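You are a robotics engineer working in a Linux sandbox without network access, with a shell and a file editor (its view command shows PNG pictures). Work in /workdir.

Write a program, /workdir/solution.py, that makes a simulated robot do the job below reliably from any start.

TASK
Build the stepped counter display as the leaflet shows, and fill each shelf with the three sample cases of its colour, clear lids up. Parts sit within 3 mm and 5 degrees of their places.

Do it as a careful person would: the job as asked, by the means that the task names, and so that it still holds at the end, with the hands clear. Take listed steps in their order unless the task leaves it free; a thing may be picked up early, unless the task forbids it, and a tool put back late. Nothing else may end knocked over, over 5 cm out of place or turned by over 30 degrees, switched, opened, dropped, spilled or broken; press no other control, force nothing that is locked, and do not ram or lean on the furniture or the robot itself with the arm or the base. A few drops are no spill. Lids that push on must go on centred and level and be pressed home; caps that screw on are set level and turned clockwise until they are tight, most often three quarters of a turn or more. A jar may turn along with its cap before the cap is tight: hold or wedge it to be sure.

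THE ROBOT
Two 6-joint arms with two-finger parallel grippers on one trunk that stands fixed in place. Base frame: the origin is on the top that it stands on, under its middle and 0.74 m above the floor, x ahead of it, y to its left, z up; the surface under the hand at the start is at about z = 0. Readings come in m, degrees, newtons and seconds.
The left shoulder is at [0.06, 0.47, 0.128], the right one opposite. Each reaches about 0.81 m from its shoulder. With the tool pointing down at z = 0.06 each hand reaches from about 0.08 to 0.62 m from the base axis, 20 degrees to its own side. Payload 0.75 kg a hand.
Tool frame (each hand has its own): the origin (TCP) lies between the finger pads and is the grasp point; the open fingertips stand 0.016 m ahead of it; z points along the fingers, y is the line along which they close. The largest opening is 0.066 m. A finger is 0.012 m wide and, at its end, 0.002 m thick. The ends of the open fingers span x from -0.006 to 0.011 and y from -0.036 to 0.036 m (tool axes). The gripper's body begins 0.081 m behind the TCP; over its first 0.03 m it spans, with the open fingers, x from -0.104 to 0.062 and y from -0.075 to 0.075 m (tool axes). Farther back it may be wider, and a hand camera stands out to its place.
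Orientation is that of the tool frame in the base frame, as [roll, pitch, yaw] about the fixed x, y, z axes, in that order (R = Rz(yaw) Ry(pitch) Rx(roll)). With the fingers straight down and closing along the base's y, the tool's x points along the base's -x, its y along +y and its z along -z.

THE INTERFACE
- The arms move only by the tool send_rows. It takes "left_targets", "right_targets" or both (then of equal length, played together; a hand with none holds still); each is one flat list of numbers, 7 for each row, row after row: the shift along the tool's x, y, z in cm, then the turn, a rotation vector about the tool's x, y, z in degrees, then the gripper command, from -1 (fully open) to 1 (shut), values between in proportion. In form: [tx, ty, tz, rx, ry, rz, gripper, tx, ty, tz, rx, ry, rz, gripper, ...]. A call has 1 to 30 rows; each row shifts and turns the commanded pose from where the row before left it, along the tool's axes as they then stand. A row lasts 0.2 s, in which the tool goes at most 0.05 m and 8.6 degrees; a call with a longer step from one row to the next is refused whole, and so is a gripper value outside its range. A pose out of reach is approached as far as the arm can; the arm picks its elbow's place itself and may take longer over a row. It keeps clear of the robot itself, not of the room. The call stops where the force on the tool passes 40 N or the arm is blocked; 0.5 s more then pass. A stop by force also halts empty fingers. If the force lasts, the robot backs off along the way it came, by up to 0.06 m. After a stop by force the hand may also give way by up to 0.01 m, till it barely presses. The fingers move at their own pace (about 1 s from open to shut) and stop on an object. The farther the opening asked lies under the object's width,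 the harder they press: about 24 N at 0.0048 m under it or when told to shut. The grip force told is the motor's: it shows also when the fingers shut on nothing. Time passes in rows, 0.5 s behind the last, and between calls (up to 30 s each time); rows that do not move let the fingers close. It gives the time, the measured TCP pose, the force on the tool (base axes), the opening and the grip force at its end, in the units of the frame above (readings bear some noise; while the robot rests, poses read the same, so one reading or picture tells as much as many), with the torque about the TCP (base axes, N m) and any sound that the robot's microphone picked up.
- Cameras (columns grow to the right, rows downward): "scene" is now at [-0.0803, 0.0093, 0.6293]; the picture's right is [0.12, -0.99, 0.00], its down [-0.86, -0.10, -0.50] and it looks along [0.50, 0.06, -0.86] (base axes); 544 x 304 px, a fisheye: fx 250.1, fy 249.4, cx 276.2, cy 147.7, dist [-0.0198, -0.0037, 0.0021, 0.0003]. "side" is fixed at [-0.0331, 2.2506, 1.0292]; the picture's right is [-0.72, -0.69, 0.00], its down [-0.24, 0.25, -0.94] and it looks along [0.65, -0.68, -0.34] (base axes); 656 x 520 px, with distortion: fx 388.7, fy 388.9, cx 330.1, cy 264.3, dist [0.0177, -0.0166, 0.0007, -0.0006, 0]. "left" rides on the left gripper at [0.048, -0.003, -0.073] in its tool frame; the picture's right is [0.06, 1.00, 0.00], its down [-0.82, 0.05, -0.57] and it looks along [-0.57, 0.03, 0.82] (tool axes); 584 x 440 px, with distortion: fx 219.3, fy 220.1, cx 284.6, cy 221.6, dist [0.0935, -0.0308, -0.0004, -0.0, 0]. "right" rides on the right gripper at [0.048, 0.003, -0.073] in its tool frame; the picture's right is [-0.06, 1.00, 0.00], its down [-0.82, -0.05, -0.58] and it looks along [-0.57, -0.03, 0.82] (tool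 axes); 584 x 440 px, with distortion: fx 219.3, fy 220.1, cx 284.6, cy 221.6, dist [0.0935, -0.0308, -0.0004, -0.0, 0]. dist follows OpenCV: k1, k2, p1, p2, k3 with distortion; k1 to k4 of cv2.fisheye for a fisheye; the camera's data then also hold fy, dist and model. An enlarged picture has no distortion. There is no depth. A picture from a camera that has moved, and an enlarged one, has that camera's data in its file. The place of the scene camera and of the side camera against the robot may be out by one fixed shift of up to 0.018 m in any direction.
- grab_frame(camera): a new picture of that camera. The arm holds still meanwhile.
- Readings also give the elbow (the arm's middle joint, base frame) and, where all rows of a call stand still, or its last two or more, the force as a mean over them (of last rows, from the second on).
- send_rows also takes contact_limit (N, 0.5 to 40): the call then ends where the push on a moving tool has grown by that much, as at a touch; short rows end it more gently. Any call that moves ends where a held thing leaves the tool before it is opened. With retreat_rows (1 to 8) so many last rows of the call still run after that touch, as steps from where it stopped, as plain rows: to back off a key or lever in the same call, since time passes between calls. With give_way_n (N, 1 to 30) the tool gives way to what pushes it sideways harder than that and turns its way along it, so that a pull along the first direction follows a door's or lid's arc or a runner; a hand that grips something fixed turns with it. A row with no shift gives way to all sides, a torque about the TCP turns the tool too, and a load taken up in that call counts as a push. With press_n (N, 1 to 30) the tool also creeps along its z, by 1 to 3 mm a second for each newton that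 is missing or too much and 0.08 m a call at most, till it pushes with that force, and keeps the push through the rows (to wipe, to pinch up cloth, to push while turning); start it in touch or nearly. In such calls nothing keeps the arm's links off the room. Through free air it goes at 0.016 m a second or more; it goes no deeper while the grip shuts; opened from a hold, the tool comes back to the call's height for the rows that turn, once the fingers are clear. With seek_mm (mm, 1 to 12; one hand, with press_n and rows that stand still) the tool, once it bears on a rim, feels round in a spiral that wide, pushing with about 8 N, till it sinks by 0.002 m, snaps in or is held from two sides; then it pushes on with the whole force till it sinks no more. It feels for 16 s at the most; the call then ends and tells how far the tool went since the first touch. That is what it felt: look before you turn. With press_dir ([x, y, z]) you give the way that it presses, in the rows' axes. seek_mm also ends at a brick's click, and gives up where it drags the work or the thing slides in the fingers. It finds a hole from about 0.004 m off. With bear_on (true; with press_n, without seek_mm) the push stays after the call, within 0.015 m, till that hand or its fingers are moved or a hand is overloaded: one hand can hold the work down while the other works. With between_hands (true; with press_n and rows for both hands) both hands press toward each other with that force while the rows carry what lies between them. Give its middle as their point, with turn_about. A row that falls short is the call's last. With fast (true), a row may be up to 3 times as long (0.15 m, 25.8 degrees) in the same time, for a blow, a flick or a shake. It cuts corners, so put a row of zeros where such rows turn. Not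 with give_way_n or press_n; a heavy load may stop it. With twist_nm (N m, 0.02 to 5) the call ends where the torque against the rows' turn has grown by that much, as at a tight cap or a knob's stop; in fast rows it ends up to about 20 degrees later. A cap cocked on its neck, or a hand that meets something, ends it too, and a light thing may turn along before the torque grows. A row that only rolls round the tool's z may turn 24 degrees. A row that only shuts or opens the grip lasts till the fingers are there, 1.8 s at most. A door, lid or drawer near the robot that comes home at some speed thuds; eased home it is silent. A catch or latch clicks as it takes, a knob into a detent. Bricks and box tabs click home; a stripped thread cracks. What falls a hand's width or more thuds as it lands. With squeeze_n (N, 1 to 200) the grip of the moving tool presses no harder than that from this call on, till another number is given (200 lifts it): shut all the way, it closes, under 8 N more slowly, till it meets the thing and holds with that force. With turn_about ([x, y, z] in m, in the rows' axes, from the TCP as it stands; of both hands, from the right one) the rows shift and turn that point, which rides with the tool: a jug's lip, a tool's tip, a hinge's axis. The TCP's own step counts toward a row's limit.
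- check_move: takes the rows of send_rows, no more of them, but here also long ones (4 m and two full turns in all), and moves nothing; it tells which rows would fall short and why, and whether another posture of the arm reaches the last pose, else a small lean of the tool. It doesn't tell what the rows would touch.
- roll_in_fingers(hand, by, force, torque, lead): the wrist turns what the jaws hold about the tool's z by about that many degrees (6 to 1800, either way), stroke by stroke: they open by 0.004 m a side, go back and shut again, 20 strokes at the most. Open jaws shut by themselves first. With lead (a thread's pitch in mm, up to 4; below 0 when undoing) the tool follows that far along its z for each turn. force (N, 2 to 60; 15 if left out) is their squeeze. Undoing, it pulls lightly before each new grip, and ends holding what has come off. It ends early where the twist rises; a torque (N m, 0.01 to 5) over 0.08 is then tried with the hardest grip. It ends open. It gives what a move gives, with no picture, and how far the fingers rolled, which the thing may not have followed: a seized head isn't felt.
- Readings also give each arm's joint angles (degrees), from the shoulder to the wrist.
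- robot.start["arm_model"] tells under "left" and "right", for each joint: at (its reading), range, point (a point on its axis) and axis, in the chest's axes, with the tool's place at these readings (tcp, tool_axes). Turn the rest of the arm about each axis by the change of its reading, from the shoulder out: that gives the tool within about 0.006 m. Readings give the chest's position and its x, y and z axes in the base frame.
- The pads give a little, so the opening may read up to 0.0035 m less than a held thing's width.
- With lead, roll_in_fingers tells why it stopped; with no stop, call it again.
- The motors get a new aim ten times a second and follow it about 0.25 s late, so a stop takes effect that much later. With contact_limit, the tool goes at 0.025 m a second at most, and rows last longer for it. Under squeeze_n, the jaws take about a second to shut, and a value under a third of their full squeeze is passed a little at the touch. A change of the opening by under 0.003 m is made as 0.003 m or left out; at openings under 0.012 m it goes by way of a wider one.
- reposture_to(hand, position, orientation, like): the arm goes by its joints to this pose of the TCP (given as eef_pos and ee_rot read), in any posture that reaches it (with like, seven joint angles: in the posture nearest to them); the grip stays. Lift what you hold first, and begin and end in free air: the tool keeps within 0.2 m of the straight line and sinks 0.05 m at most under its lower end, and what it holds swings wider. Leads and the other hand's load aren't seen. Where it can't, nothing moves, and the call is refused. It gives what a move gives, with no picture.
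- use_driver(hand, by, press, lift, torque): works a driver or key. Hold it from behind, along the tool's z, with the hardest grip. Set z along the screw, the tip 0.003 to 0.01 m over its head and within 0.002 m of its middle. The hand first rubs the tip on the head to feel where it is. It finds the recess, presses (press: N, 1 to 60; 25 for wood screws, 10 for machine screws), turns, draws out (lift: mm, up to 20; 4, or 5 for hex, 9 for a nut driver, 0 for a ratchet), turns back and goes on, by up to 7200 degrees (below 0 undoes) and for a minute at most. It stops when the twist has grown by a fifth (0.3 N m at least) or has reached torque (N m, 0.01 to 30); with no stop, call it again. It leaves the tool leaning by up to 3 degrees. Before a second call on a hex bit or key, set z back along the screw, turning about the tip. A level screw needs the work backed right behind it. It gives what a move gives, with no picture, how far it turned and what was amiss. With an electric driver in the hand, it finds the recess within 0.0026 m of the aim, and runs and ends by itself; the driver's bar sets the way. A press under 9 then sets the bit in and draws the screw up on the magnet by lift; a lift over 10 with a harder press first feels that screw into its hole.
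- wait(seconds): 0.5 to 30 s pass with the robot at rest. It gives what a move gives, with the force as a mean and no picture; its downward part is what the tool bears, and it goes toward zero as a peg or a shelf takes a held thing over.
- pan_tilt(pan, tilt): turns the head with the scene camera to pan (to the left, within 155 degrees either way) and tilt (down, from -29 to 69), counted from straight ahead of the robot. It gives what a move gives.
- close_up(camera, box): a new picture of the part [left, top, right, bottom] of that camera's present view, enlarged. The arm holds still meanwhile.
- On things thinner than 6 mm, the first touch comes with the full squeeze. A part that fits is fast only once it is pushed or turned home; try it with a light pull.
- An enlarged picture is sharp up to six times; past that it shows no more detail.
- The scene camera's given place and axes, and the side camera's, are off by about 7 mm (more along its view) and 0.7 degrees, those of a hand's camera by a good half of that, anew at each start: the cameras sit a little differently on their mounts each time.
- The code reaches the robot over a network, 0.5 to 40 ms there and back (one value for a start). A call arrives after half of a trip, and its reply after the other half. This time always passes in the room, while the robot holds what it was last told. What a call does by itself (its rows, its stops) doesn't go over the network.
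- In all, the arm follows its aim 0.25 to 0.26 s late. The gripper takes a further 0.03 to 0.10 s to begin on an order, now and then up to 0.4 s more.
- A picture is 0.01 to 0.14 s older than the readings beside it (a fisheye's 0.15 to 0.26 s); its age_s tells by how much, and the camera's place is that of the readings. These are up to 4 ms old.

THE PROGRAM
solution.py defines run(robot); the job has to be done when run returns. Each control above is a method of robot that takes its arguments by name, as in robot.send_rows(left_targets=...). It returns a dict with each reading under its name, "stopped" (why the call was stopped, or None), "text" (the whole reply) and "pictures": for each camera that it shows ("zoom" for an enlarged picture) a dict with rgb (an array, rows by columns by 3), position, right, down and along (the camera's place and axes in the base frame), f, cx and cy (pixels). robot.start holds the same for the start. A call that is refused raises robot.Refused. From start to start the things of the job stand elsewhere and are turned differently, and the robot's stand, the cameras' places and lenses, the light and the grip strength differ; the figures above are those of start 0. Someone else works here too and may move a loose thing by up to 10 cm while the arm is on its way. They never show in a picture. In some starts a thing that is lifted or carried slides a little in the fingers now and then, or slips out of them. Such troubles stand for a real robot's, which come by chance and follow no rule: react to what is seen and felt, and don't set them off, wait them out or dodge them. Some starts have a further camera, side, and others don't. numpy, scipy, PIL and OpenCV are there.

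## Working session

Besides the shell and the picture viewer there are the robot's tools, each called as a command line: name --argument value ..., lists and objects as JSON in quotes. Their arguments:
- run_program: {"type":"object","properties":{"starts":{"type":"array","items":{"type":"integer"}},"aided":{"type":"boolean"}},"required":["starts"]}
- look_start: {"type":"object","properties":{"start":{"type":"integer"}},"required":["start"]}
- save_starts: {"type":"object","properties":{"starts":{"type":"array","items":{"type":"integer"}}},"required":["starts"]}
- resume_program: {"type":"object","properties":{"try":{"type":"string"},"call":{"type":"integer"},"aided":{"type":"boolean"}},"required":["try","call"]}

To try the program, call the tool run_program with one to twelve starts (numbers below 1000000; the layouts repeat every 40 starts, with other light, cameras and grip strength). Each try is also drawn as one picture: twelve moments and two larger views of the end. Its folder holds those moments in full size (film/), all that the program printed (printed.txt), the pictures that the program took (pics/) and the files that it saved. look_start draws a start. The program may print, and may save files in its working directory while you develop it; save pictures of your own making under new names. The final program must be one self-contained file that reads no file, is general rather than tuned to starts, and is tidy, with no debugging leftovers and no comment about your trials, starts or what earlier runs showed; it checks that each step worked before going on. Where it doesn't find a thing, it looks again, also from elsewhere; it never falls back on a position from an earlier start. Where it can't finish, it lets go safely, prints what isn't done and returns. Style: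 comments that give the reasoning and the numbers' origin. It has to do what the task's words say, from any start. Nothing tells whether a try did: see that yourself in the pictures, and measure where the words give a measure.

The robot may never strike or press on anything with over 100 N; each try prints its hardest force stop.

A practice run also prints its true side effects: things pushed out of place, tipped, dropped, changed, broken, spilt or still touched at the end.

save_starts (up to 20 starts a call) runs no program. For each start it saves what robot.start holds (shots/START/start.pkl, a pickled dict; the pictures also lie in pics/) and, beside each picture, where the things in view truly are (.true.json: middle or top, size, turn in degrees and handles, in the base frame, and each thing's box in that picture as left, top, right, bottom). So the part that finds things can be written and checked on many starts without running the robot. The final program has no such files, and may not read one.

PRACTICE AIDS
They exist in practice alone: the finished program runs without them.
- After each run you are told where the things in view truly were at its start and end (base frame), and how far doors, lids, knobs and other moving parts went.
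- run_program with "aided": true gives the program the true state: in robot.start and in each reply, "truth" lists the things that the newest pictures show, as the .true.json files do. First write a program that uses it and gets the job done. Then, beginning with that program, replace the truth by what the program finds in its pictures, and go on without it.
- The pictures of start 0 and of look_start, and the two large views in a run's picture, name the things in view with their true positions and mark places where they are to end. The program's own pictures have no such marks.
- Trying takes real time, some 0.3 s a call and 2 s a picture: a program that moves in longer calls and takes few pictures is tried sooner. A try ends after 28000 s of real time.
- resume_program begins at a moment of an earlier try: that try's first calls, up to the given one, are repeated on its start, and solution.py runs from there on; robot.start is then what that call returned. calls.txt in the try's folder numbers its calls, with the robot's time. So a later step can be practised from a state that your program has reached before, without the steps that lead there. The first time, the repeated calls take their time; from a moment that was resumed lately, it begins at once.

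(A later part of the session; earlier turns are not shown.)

```bash
cd /workdir; ls; ls dev; wc -l src/*.py; cat solution.py; cat dev/harness.py
```

```text
dev
pics
runs
shots
solution.py
src
start0
__pycache__
cal.py
calib.py
cams.pkl
dv.py
easel.pkl
ex.py
ex2.py
fake.py
harness.py
kin.py
kin0.py
lg
log.txt
mock.py
mosaic.py
ov.py
plot.py
pshapes.py
rect.py
sheet.py
sheet2.py
smoke.py
sv.py
t1.py
t10.py
t10f.py
t11.py
t12.py
t13.py
t14.py
t15.py
t16.py
t17.py
t18.py
t19.py
t2.py
t20.py
t21.py
t22.py
t23.py
t24.py
t3.py
t4.py
t5.pkl
t5.py
t6.py
t7.py
t8.py
t9.py
tile.py
v
whole.py
world.py
   95 src/a_geom.py
   71 src/b_chain.py
  498 src/c_vision.py
  178 src/d_shapes.py
  191 src/e_arm.py
  299 src/f_scene.py
  191 src/g_plan.py
  231 src/h_work.py
  227 src/i_build.py
 1981 total
import sys; sys.path.insert(0,'/workdir/dev')
from harness import *
import i_build
watch(i_build.Builder)
@guarded
def run(robot): i_build.run(Proxy(robot))
# development wrapper: counts calls, saves state, looks (for offline replay) and overlays
import sys,pickle,os,traceback; sys.path.insert(0,'/workdir/src'); sys.path.insert(0,'/workdir/dev')
import c_vision
from dv import *
class Proxy:
    def __init__(s,robot,n=0): s.__dict__.update(robot=robot,n=n,start=robot.start,Refused=robot.Refused,last=robot.start,tape=None)
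    def __getattr__(s,name):
        if name.startswith('__'): raise AttributeError(name)
        def f(**k):
            s.n+=1; s.last=r=getattr(s.robot,name)(**k)
            if s.tape is not None: s.tape.append(pack(r))
            return r
        return f
    def __reduce__(s): return (int,())
def pack(r):
    r={k:v for k,v in r.items() if k!='text'}
    if r.get('pictures'): r['pictures']={c:{**m,'rgb':cv2.imencode('.png',m['rgb'])[1]} for c,m in r['pictures'].items()}
    return r
def dumps(s,*extra):
    views,s.views=s.views,[]
    for o in (s,*s.arms):
        if o.lens is not None: o.lens={**o.lens,'rgb':np.zeros(o.lens['rgb'].shape[:2]+(0,))}
    b=pickle.dumps((s,*extra)); s.views=views; return b
def save(s,tag):
    open(f'state_{tag}.pkl','wb').write(dumps(s,s.robot.n)); log('STATE',tag,'call',s.robot.n)
def rdir(run):
    run=str(run); n,_,st=run.partition(':'); return glob.glob(f'/workdir/runs/{int(n):03d}_start{st or "*"}')[0]
def load_state(robot,run,tag):
    s,n=pickle.load(open(f'{rdir(run)}/state_{tag}.pkl','rb')); s.robot=Proxy(robot,n); renew(s)
    for a in s.arms: a.robot=s.robot
    return s
class Tape:
    def __init__(s,t): s.t=list(t)
    def __getattr__(s,name):
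        def f(**k):
            r=dict(s.t.pop(0))
            if r.get('pictures'): r['pictures']={c:{**m,'rgb':cv2.imdecode(m['rgb'],1)} for c,m in r['pictures'].items()}
            return r
        return f
def load_look(run,k):
    b,tape=pickle.load(open(f'{rdir(run)}/look{k:03d}.pkl','rb')); s,a,kw=pickle.loads(b); s.robot=Tape(tape); return renew(s),a,kw
K=[0]
def picture(fit,label=''):
    ims=[draw(v,fit.pieces,label,1.4) for v,_ in fit.sights]
    H=max(i.shape[0] for i in ims); return np.hstack([np.pad(i,((0,H-i.shape[0]),(0,0),(0,0))) for i in ims])
def watch(cls):
    look=cls.look
    def wrapped(self,*a,**k):
        K[0]+=1; self.last_fit=None; b=dumps(self,a,k); self.robot.tape=[]; log('   ov',K[0],'after call',self.robot.n)
        try: return look(self,*a,**k)
        finally:
            pickle.dump((b,self.robot.tape),open(f'look{K[0]:03d}.pkl','wb')); self.robot.tape=None
            if self.last_fit: cv2.imwrite(f'ov{K[0]:03d}.jpg',picture(self.last_fit,f'{K[0]} {a[1].name}')); self.last_fit=None
    cls.look=wrapped
    def checkpoint(self): self.count=getattr(self,'count',0)+1; save(self,str(self.count))
    cls.checkpoint=checkpoint
def guarded(f):
    def run(robot):
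        try: f(robot)
        except Exception: print(traceback.format_exc()[-900:])
    return run
def renew(s):
    import d_shapes as D
    new={n:getattr(D,n+'_shape')() for n in('plinth','cheek','shelf','case','header')}; s.shapes.update(new)
    for t in s.things:
        if t.name in new: t.shape=new[t.name]
        if not hasattr(t,'seat'): t.seat=pose((0,np.sign(t.local[1,3])*.088,.008)) if t.name=='cheek' else None
        if t.seat is not None and t.name=='cheek': t.seat[2,3]=D.BOARD*MM
        if t.seat is not None and t.name=='shelf': t.seat[2,3]=(D.BOARD+D.STEPS[t.colour][1])*MM
    return s
```

```bash
cd /workdir; cat src/i_build.py
```

```text
from h_work import *


# ------------------------------------------------------------------ the job

class Builder(Worker):
    def __init__(self, robot):
        super().__init__(robot)
        self.easel_start, self.stand = None, None
        self.carrying = None  # the base and the seat for the part that a hand holds

    def places(self):
        """The places that are still empty, in the leaflet's order: kind of part, what it sits on, and where."""
        wanted = [('cheek', 'wood', self.plinth, (0, y, BOARD)) for y in (-CHEEK_Y, CHEEK_Y)]
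        wanted += [('shelf', colour, self.plinth, (x, 0, BOARD + tread)) for colour, (x, tread) in STEPS.items()]
        for colour in STEPS:
            shelf = next(iter(self.named('shelf', colour)), None)
            wanted += [('case', colour, shelf, (0, y, POCKET_FLOOR)) for y in POCKETS]
        wanted += [('header', 'blue', self.plinth, (FORK_X, 0, BOARD + FORK_FLOOR - TONGUE))]
        return [(name, colour, base, pose(np.array(at) * MM)) for name, colour, base, at in wanted
                if not any(part.parent is base and part.seat is not None and norm(part.seat[:3, 3] / MM - at) < 1
                           for part in self.named(name, colour))]

    def make_room(self):
        """Where the leaflet leaves the arms too little room, it is pushed back by 35 mm, well within 5 cm."""
        for easel in self.named('easel'):
            if self.easel_start is None:
                if min(self.best_stand(for_cheeks)[0] for for_cheeks in (True, False)) > 0.1:
                    return
                self.easel_start = easel.T
            for _ in range(3):
                left = 35 - gap(self.easel_start, easel.T)[0]
                log('easel', show(inv(self.easel_start) @ easel.T))
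                if left < 7:
                    return
                arm, before, after = self.best_push(easel, min(left, 22))
                if arm is None:
                    return
                arm.asked = 0
                self.travel(arm, self.hover_over(arm, before, 60))
                self.look(arm, self.plinth, True)
                arm.steer(shifted(before, UP * 0.02), 2, 2)
                arm.steer(before, 2, 2, 3)
                arm.follow([after], step_mm=4)
                arm.steer(after, 2, 3, 3)
                log('pushed', show(inv(after) @ arm.hand.T))
                arm.follow([before, shifted(before, UP * 0.04)], step_mm=10)
                easel.local = shifted(easel.T, -easel.T[:3, 0] * min(left, 22) * MM)
                self.park()
                self.views = []
                if not self.refind(easel, 0.025):
                    raise Lost(easel)

    def stand_plinth(self, for_cheeks):
        """Slides and turns the plinth to where both arms can work on it."""
        plinth = self.plinth
        merit, goal = self.best_stand(for_cheeks)
        bare = len(self.family(plinth)) == 1
        turn = self.plinth_turn(goal, 180 if bare else 360)
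        log('stand', round(merit, 2), show(goal), turn)
        for _ in range(6):
            if abs(turn) < 6 and norm(goal[:3, 3] - plinth.T[:3, 3]) < 0.009:
                break
            way = self.plinth_way(goal, turn)
            if not self.best_stroke(plinth, way)[2]:
                break
            self.slide(plinth, way)
            rest = turn - wrap(yaw_of(plinth.T) - yaw_of(way[0]) - turn / 2) - turn / 2
            turn = rest + wrap(yaw_of(goal) - yaw_of(plinth.T) - rest, 180 if bare else 360)
            log('  now', show(plinth.T), turn)
        if bare:
            plinth.local = min((plinth.T @ half for half in plinth.shape.alike), key=lambda T: gap(T, goal)[1])
        self.stand = for_cheeks

    def pull_near(self, shelf):
        """Slides a shelf sideways toward the robot, as far as there is room for it and 72 mm at most."""
        toward = -shelf.T[:3, 0] * np.sign(shelf.T[0, 0])
        others = [thing for thing in self.parts(shelf) if thing.name != 'tray']
        way = [shelf.T]
        while len(way) < 7:
            ghost = Body('shelf', shelf.shape, shifted(way[-1], toward * 0.012))
            if clearance([ghost], others, 0.02) < 0.018:
                break
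            way.append(ghost.T)
        self.slide(shelf, way)

    def pick(self, name, colour, seat):
        """Of the loose parts of this kind and the two arms, the pair that does best: arm, part and way."""
        parts = [part for part in self.named(name, colour) if part.seat is None]
        if not parts:
            self.search(name, colour)
            parts = [part for part in self.named(name, colour) if part.seat is None]
        # What lies askew on the display is in the way of the others.
        parts = [part for part in parts if part.askew] or parts
        options = []
        for part in parts:
            for arm in sorted(self.arms, key=lambda arm: norm(arm.chain.shoulder - part.T[:3, 3])):
                options.append((arm, part, self.choose(arm, part, seat)))
                if options[-1][2][0] > 0.15:
                    break
        return max(options, key=lambda option: option[2][0])

    def fill(self, name, colour, base, seat):
        """Does one step toward filling this place."""
        arm = next((arm for arm in self.arms if arm.held), None)
        if arm is None:
            arm, part, (merit, hold, opening, T) = self.pick(name, colour, base.T @ seat)
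            log('FILL', name, colour, show(seat)[:3], arm.name, round(merit, 2), show(part.T), hold is not None and show(hold))
            if name == 'shelf' and merit < 0.15 and norm(self.right.chain.shoulder - part.T[:3, 3]) > 0.55 and not part.askew:
                return self.pull_near(part)
            if not merit:
                self.stand = None
                raise Trouble(f'no hand can bring the {colour} {name} to its place')
            if part.askew:
                arm.asked = opening
                self.travel(arm, self.hover_over(arm, part.T @ hold))
                if self.inspect(arm, part, base, seat, True):
                    return
            self.carrying = base, inv(base.T) @ T
            self.fetch(arm, part, hold, opening)
        part, (base, seat) = arm.held, self.carrying
        self.insert(arm, base, seat)
        self.let_go(arm, base.T @ seat, base)
        self.inspect(arm, part, base, seat)

    def search(self, name, colour):
        """Looks for a missing part with the scene camera, then with the hands' cameras from above."""
        count = len(self.named(name, colour)) + 1
        self.park()
        self.survey()
        lookouts = [(self.left, 0.33, 0.3), (self.left, 0.5, 0.33), (self.left, 0.47, 0.05),
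                    (self.right, 0.47, -0.1), (self.right, 0.33, -0.33), (self.right, 0.5, -0.35)]
        for arm, x, y in lookouts:
            if len(self.named(name, colour)) >= count:
                return
            hands = [grasp((x / MM, y / MM, z), heading, 0) for z in (140, 190, 240) for heading in range(0, 360, 30)]
            hands = [T for T in hands if self.ease(arm, T, arm.asked) > 0.4 and arm.room(T, arm.asked, self.parts(), 30) >= 30]
            if hands:
                # The camera looks past the fingers, so it should stand on their side that faces the table's middle.
                self.travel(arm, min(hands, key=lambda T: T[2, 3] + 0.1 * T[:3, 0] @ unit(T[:3, 3] - (0.47, 0, 0))))
                arm.note(self.robot.wait(seconds=0.5))
                self.views = [self.hand_view(arm)]
                self.find_new(name, colour, count, self.views[0])
        if len(self.named(name, colour)) < count:
            raise Trouble(f'the {colour} {name} is nowhere to be seen')

    def step(self):
        """Does the next piece of the job; tells whether there was one."""
        if not self.places():
            self.park()
            self.survey()
        if not self.places():
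            return False
        name, colour, base, seat = self.places()[0]
        if name in ('cheek', 'shelf') and self.stand != (name == 'cheek') and not any(arm.held for arm in self.arms):
            self.park()
            self.survey()
            self.make_room()
            self.stand_plinth(name == 'cheek')
        else:
            self.fill(name, colour, base, seat)
        return True

    def clear_hands(self, put_back):
        """Takes both hands away from the work. A part that is still held stays so, or is put back."""
        for arm in self.arms:
            arm.note(self.robot.wait(seconds=0.5))
            if arm.held and not arm.feels(GRIPS[arm.held.name][0]):
                self.forget(arm.held)
                arm.held = None
            if gap(arm.hand.T, self.parking(arm))[0] > 40:
                arm.shift((0, 0, 40), 6)
            if arm.held and put_back:
                self.put_back(arm)
        self.park()

    def recover(self, trouble):
        lost = trouble.thing if isinstance(trouble, Lost) else None
        self.clear_hands(isinstance(trouble, BadHold) or any(lost is arm.held for arm in self.arms if arm.held))
        if lost and lost.askew:
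            self.forget(lost)
        self.survey()

    def build(self):
        self.wake()
        self.first_survey()
        trouble, troubles, fewest = None, 0, len(self.places())
        while troubles < 8:
            self.checkpoint()
            try:
                if trouble:
                    self.recover(trouble)
                    trouble = None
                if not self.step():
                    return
            except Trouble as new:
                log('TROUBLE', new)
                print('Trying again:', new)
                trouble, troubles = new, troubles + 1
            if len(self.places()) < fewest:
                troubles, fewest = 0, len(self.places())
        raise trouble

    def checkpoint(self):
        pass

    def finish(self):
        """Sets down what a hand still holds and gets both clear; tells what is not done."""
        for _ in range(3):
            try:
                self.clear_hands(True)
                break
            except (Trouble, self.robot.Refused) as trouble:
                print('While letting go:', trouble)
        if not self.named('plinth'):
            return ['everything']
        return [f'{colour} {name}' for name, colour, _, _ in self.places()]


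def run(robot):
    builder = Builder(robot)
    try:
        builder.build()
    except (Trouble, robot.Refused) as trouble:
        print('Giving up:', trouble)
    undone = builder.finish()
    print('Not in place: ' + ', '.join(undone) if undone else 'The display is built and filled.')
```

```bash
cd /workdir; cat src/h_work.py
```

```text
from g_plan import *


# ------------------------------------------------------------------ looking with the hands, taking and moving

DEPTHS = {'cheek': RIDGE - BOARD, 'shelf': 10, 'case': 6, 'header': 20 + TONGUE}  # mm from first touch to home


class Worker(Planner):
    def parking(self, arm):
        """Beside the work, out of the scene camera's way."""
        return pose((0.33, 0.5 if arm is self.left else -0.42, 0.27), DOWN)

    def wake(self):
        for arm in self.arms:
            arm.reposture(shifted(arm.reading.T, UP * max(0.01, 0.24 - arm.reading.T[2, 3])))
            arm.follow([self.parking(arm)])
        self.aim_head()
        for arm in self.arms:
            # Where the fingers do not stand out, the hand turns to have another background.
            for turn in (0, -30 * arm.side, 30 * arm.side, -60 * arm.side):
                arm.follow([self.parking(arm) @ flat(0, 0, 0, turn)])
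                quality = self.find_fingers(arm)
                log('fingers', round(quality, 2), show(arm.mount.local @ pose(-arm.lens_pose[:3, 3])))
                if quality > 0.6:
                    break

    def travel(self, arm, goal):
        other = self.left if arm is self.right else self.right
        for mover, T in ((other, self.parking(other)), (arm, goal)):
            if mover is arm or gap(mover.hand.T, T)[0] > 40:
                way = self.route(mover, T)
                mover.recall_bias(T)
                mover.follow(way, step_mm=30)

    def park(self):
        for arm in sorted(self.arms, key=lambda arm: -gap(arm.hand.T, self.parking(arm))[0]):
            if gap(arm.hand.T, self.parking(arm))[0] > 40:
                self.travel(arm, self.parking(arm))

    def look(self, arm, target, first=False, site=None):
        """Measures the hand, and what it holds, against the target and the things round it.

        first: the hand has come a long way, so its bias is known only roughly. site: points to enlarge. On
        the display the scene camera enlarges them too: it sees them from the side, which the hand's cannot.
        """
        arm.note(self.robot.wait(seconds=0.5))
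        blockers = [body for body in self.blockers() if body is not arm.hand]
        held = [arm.held] if arm.held else []
        around = [thing for thing in self.things if thing.colour and not thing.rides_on(arm.hand)
                  and norm(thing.T[:3, 3] - target.T[:3, 3]) < 0.13 + target.shape.radius]
        own, others, found = [self.hand_view(arm)], [], []
        if site is not None:
            if target.rides_on(self.plinth):
                others.append(self.scene_view(site, least=90))
                around = [thing for thing in around if thing.rides_on(self.plinth)]
            own.append(self.hand_view(arm, site))
        free = {thing: self.settle(thing) for thing in around}
        free[arm.hand] = spread(7, 2.5) if first else spread(2, 0.8)
        unsure = [thing for thing in around if thing.askew]
        sure = [thing for thing in around if not thing.askew]

        def hunt(node, doubt, *sights):
            fit = Fit([(view, bodies) for views, bodies in sights for view in views], {node: doubt}, blockers).hunt()
            found.append(fit.results[:3])
            return fit.refine().quality()

        def fit_all():
            return Fit([(view, around + held) for view in own + others], free, blockers).refine()

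        if others:
            hunt(self.plinth, spread((4, 4, 0.2), (0.05, 0.05, 1.5)), (others, sure))
        if held:
            # A held thing can slide along the pads and turn between them, but no more.
            arm.pads.local = from_step(to_step(arm.pads.local) * (1, 0, 1, 0, 1, 0))
            free[arm.pads] = spread((3, 0.25, 3), (0.4, 4, 0.4))
            tries = []
            for wide in (1, 2, 4):
                tries.append((hunt(arm.pads, free[arm.pads] * (wide, 1, wide, 1, wide, 1), (own, held)), arm.pads.local))
                arm.pads.local = max(tries, key=lambda attempt: attempt[0])[1]
                if tries[-1][0] > CLEAR[arm.held.name] + 0.1:
                    break
        hunt(arm.hand, free[arm.hand], (own[:1], sure), (others, held))
        for thing in unsure:
            hunt(thing, free[thing], (own + others, [thing]))
        fit = fit_all()
        if fit.quality(target) < CLEAR[target.name] + 0.05 and target.parent is None:
            hunt(target, spread((8, 8, 0.2), (0.05, 0.05, 6)), (own + others, self.family(target)))
            fit = fit_all()
        log(f'look {arm.name} {target.name} q{fit.quality(target):.2f} all{fit.quality():.2f}', found,
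            f'held{fit.quality(arm.held):.2f}' if arm.held else '', 'hand', show(arm.hand.local),
            show(arm.pads.local @ pose(-TIP)) if arm.held else '')
        self.last_fit = fit
        for thing in [target] + held:
            if fit.quality(thing) < CLEAR[thing.name]:
                raise Lost(thing)
        arm.remember_bias()
        return fit

    def come_to(self, arm, thing, hold, opening):
        """Brings the open fingers round a thing."""
        def look(first):
            small = thing.name == 'case' or thing.askew
            self.look(arm, thing, first, carry(thing.T, 1.5 * thing.shape.corners) if small else None)

        arm.asked = opening
        self.travel(arm, self.hover_over(arm, thing.T @ hold))
        look(True)
        above = carry(thing.T, thing.shape.corners)[:, 2].max() - carry(thing.T @ hold, TIP)[2]
        arm.steer(shifted(thing.T @ hold, UP * (min(above, 0.012) + 0.012)), 1.5, 1.0)
        look(False)
        arm.steer(shifted(thing.T @ hold, UP * 0.008), 1.0, 1.5, 3)
        arm.steer(thing.T @ hold, 1.0, 2.5, 3)
        log('at', thing.name, show(inv(thing.T @ hold) @ arm.hand.T))

    def take(self, arm, thing, hold, opening, width):
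        self.come_to(arm, thing, hold, opening)
        if gap(arm.hand.T, thing.T @ hold)[0] > 5:
            raise Trouble(f'the fingers do not get round the {thing.name}')
        arm.grip(0)
        log('opening', arm.opening)
        if not arm.feels(width):
            arm.grip(opening)
            raise Trouble(f'the fingers missed the {thing.name}')

    def slide(self, thing, way):
        """Slides a thing along its way as far as one hold allows. Tells by how many degrees it turned."""
        arm, hold, count = self.best_stroke(thing, way)
        if not count:
            raise Trouble(f'no hand can slide the {thing.name}')
        log('stroke', arm.name, show(hold), count, len(way) - 1)
        width, (opening,), _ = SLIDES[thing.name]
        self.take(arm, thing, hold, opening, width)
        lead = np.zeros(6)
        try:
            for first in range(1, count + 1, 2):
                hands = [T @ hold for T in way[first:count + 1][:2]]
                arm.follow(hands, lead, step_mm=8)
                # The soft joints trail under the friction; the next move leads by as much.
                lead = (lead + 0.7 * (arm.joints_for(hands[-1]) - arm.chain.joints(arm.reading.T))).clip(-4, 4)
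                log('  drag', show(inv(hands[-1]) @ arm.hand.T), lead.round(1), arm.opening)
        finally:
            arm.relax()
            thing.local = arm.hand.T @ inv(hold)
            thing.local = self.levelled(thing)
            arm.grip(opening)
            arm.shift((0, 0, 30))
        self.park()
        self.views = []
        if not self.refind(thing, 0.02):
            raise Lost(thing)

    def fetch(self, arm, thing, hold, opening):
        self.take(arm, thing, hold, opening, GRIPS[thing.name][0])
        # The pads have centred the thing and set it square to them; along them it stays as it stood.
        seen = to_step(inv(thing.T @ hold) @ arm.hand.T) * (1, 0, 1, 0, 1, 0)
        arm.origin, arm.pads.local = (thing.T, thing.parent), pose(TIP)
        thing.put(arm.hand.T @ inv(hold @ from_step(seen)), arm.pads)
        arm.held = thing
        arm.shift((0, 0, 35), step_mm=6)
        log('lifted', arm.opening, show(thing.T))

    def lower(self, arm, aim):
        """Lets the held part down toward the aim till it is there or rests on something. Tells how high it is."""
        part, stalled = arm.held, 0
        height = (part.T[2, 3] - aim[2, 3]) / MM
        track = []
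        # The shoulder sticks and slips, so the hand may stand still for 4 mm of command; 7 mm push with 3 N.
        while stalled < 7 and height > 0.8:
            miss = (aim[:3, 3] - part.T[:3, 3]) * (1, 1, 0) / MM
            arm.push(0.7 * unit(miss) * max(norm(miss) - 0.3, 0) * (stalled < 4) - 2 * UP)
            sunk = height - (part.T[2, 3] - aim[2, 3]) / MM
            stalled, height = max(0, stalled + 1.8 - sunk), height - sunk
            track.append(show(inv(aim) @ part.T)[:3])
        log('  lower', *track[-7:])
        return height

    def insert(self, arm, base, seat):
        """Sets the held part on its seat, given in the frame of the base."""
        part, depth = arm.held, DEPTHS[arm.held.name]

        def aim(height=0):
            return shifted(base.T @ seat, UP * height * MM)

        def look(first=False):
            self.look(arm, base, first, np.r_[carry(aim(), part.shape.corners), carry(part.T, part.shape.corners)])
            log('  seen', show(inv(aim()) @ part.T))
            if self.ease(arm, aim() @ inv(part.T) @ arm.hand.T, GRIPS[part.name][0], []) < -0.3:
                raise BadHold(f'the {part.name} has turned too far in the fingers')

        self.travel(arm, self.hover_over(arm, aim() @ inv(part.T) @ arm.hand.T))
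        look(True)
        for _ in range(8):
            arm.steer(aim(depth + 9), 1.5, 0.5, 4, body=part)
            look()
            arm.steer(aim(depth + 6), 0.5, 0.6, 4, body=part, upright=0.15)
            height = self.lower(arm, aim())
            look()
            if (carry(part.T, part.shape.corners) - carry(aim(), part.shape.corners))[:, 2].max() < min(depth - 3, 7) * MM:
                return
            arm.shift((0, 0, depth + 12 - height), 6)
        raise BadHold(f'the {part.name} does not go in')

    def let_go(self, arm, T, base):
        """Leaves the held part, which should come to rest at T, on the base (None: on the table or a tray)."""
        part = arm.held
        arm.relax()
        arm.grip(GRIPS[part.name][1][-1])
        part.put(T, base)
        part.seat = arm.held = None
        arm.shift((0, 0, 25))

    def put_back(self, arm):
        """Sets the held part down where it was taken."""
        part, (T, base) = arm.held, arm.origin
        hand = T @ inv(part.T) @ arm.hand.T
        self.travel(arm, self.hover_over(arm, hand))
        arm.steer(shifted(T, UP * 0.03), 0.7, 0.7, body=part)
        self.lower(arm, T)
        self.let_go(arm, T, base)

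    def inspect(self, arm, part, base, seat, first=False):
        """Looks closely at a part on the display; if it sits on its seat, that is noted."""
        self.look(arm, part, first, carry(part.T, part.shape.corners))
        seat = min((seat @ turn for turn in part.shape.alike), key=lambda T: gap(base.T @ T, part.T)[1])
        shift, turn = gap(base.T @ seat @ pose(part.shape.middle), part.T @ pose(part.shape.middle))
        log('PLACED', part.name, part.colour, show(inv(base.T @ seat) @ part.T), round(shift, 1), round(turn, 1))
        # A part is either in its recess, within a millimetre, or on its rim; so this leaves room for measuring.
        if shift < 2.3 and turn < 3.5:
            part.parent, part.seat, part.local = base, seat, seat
        return part.seat is not None
```

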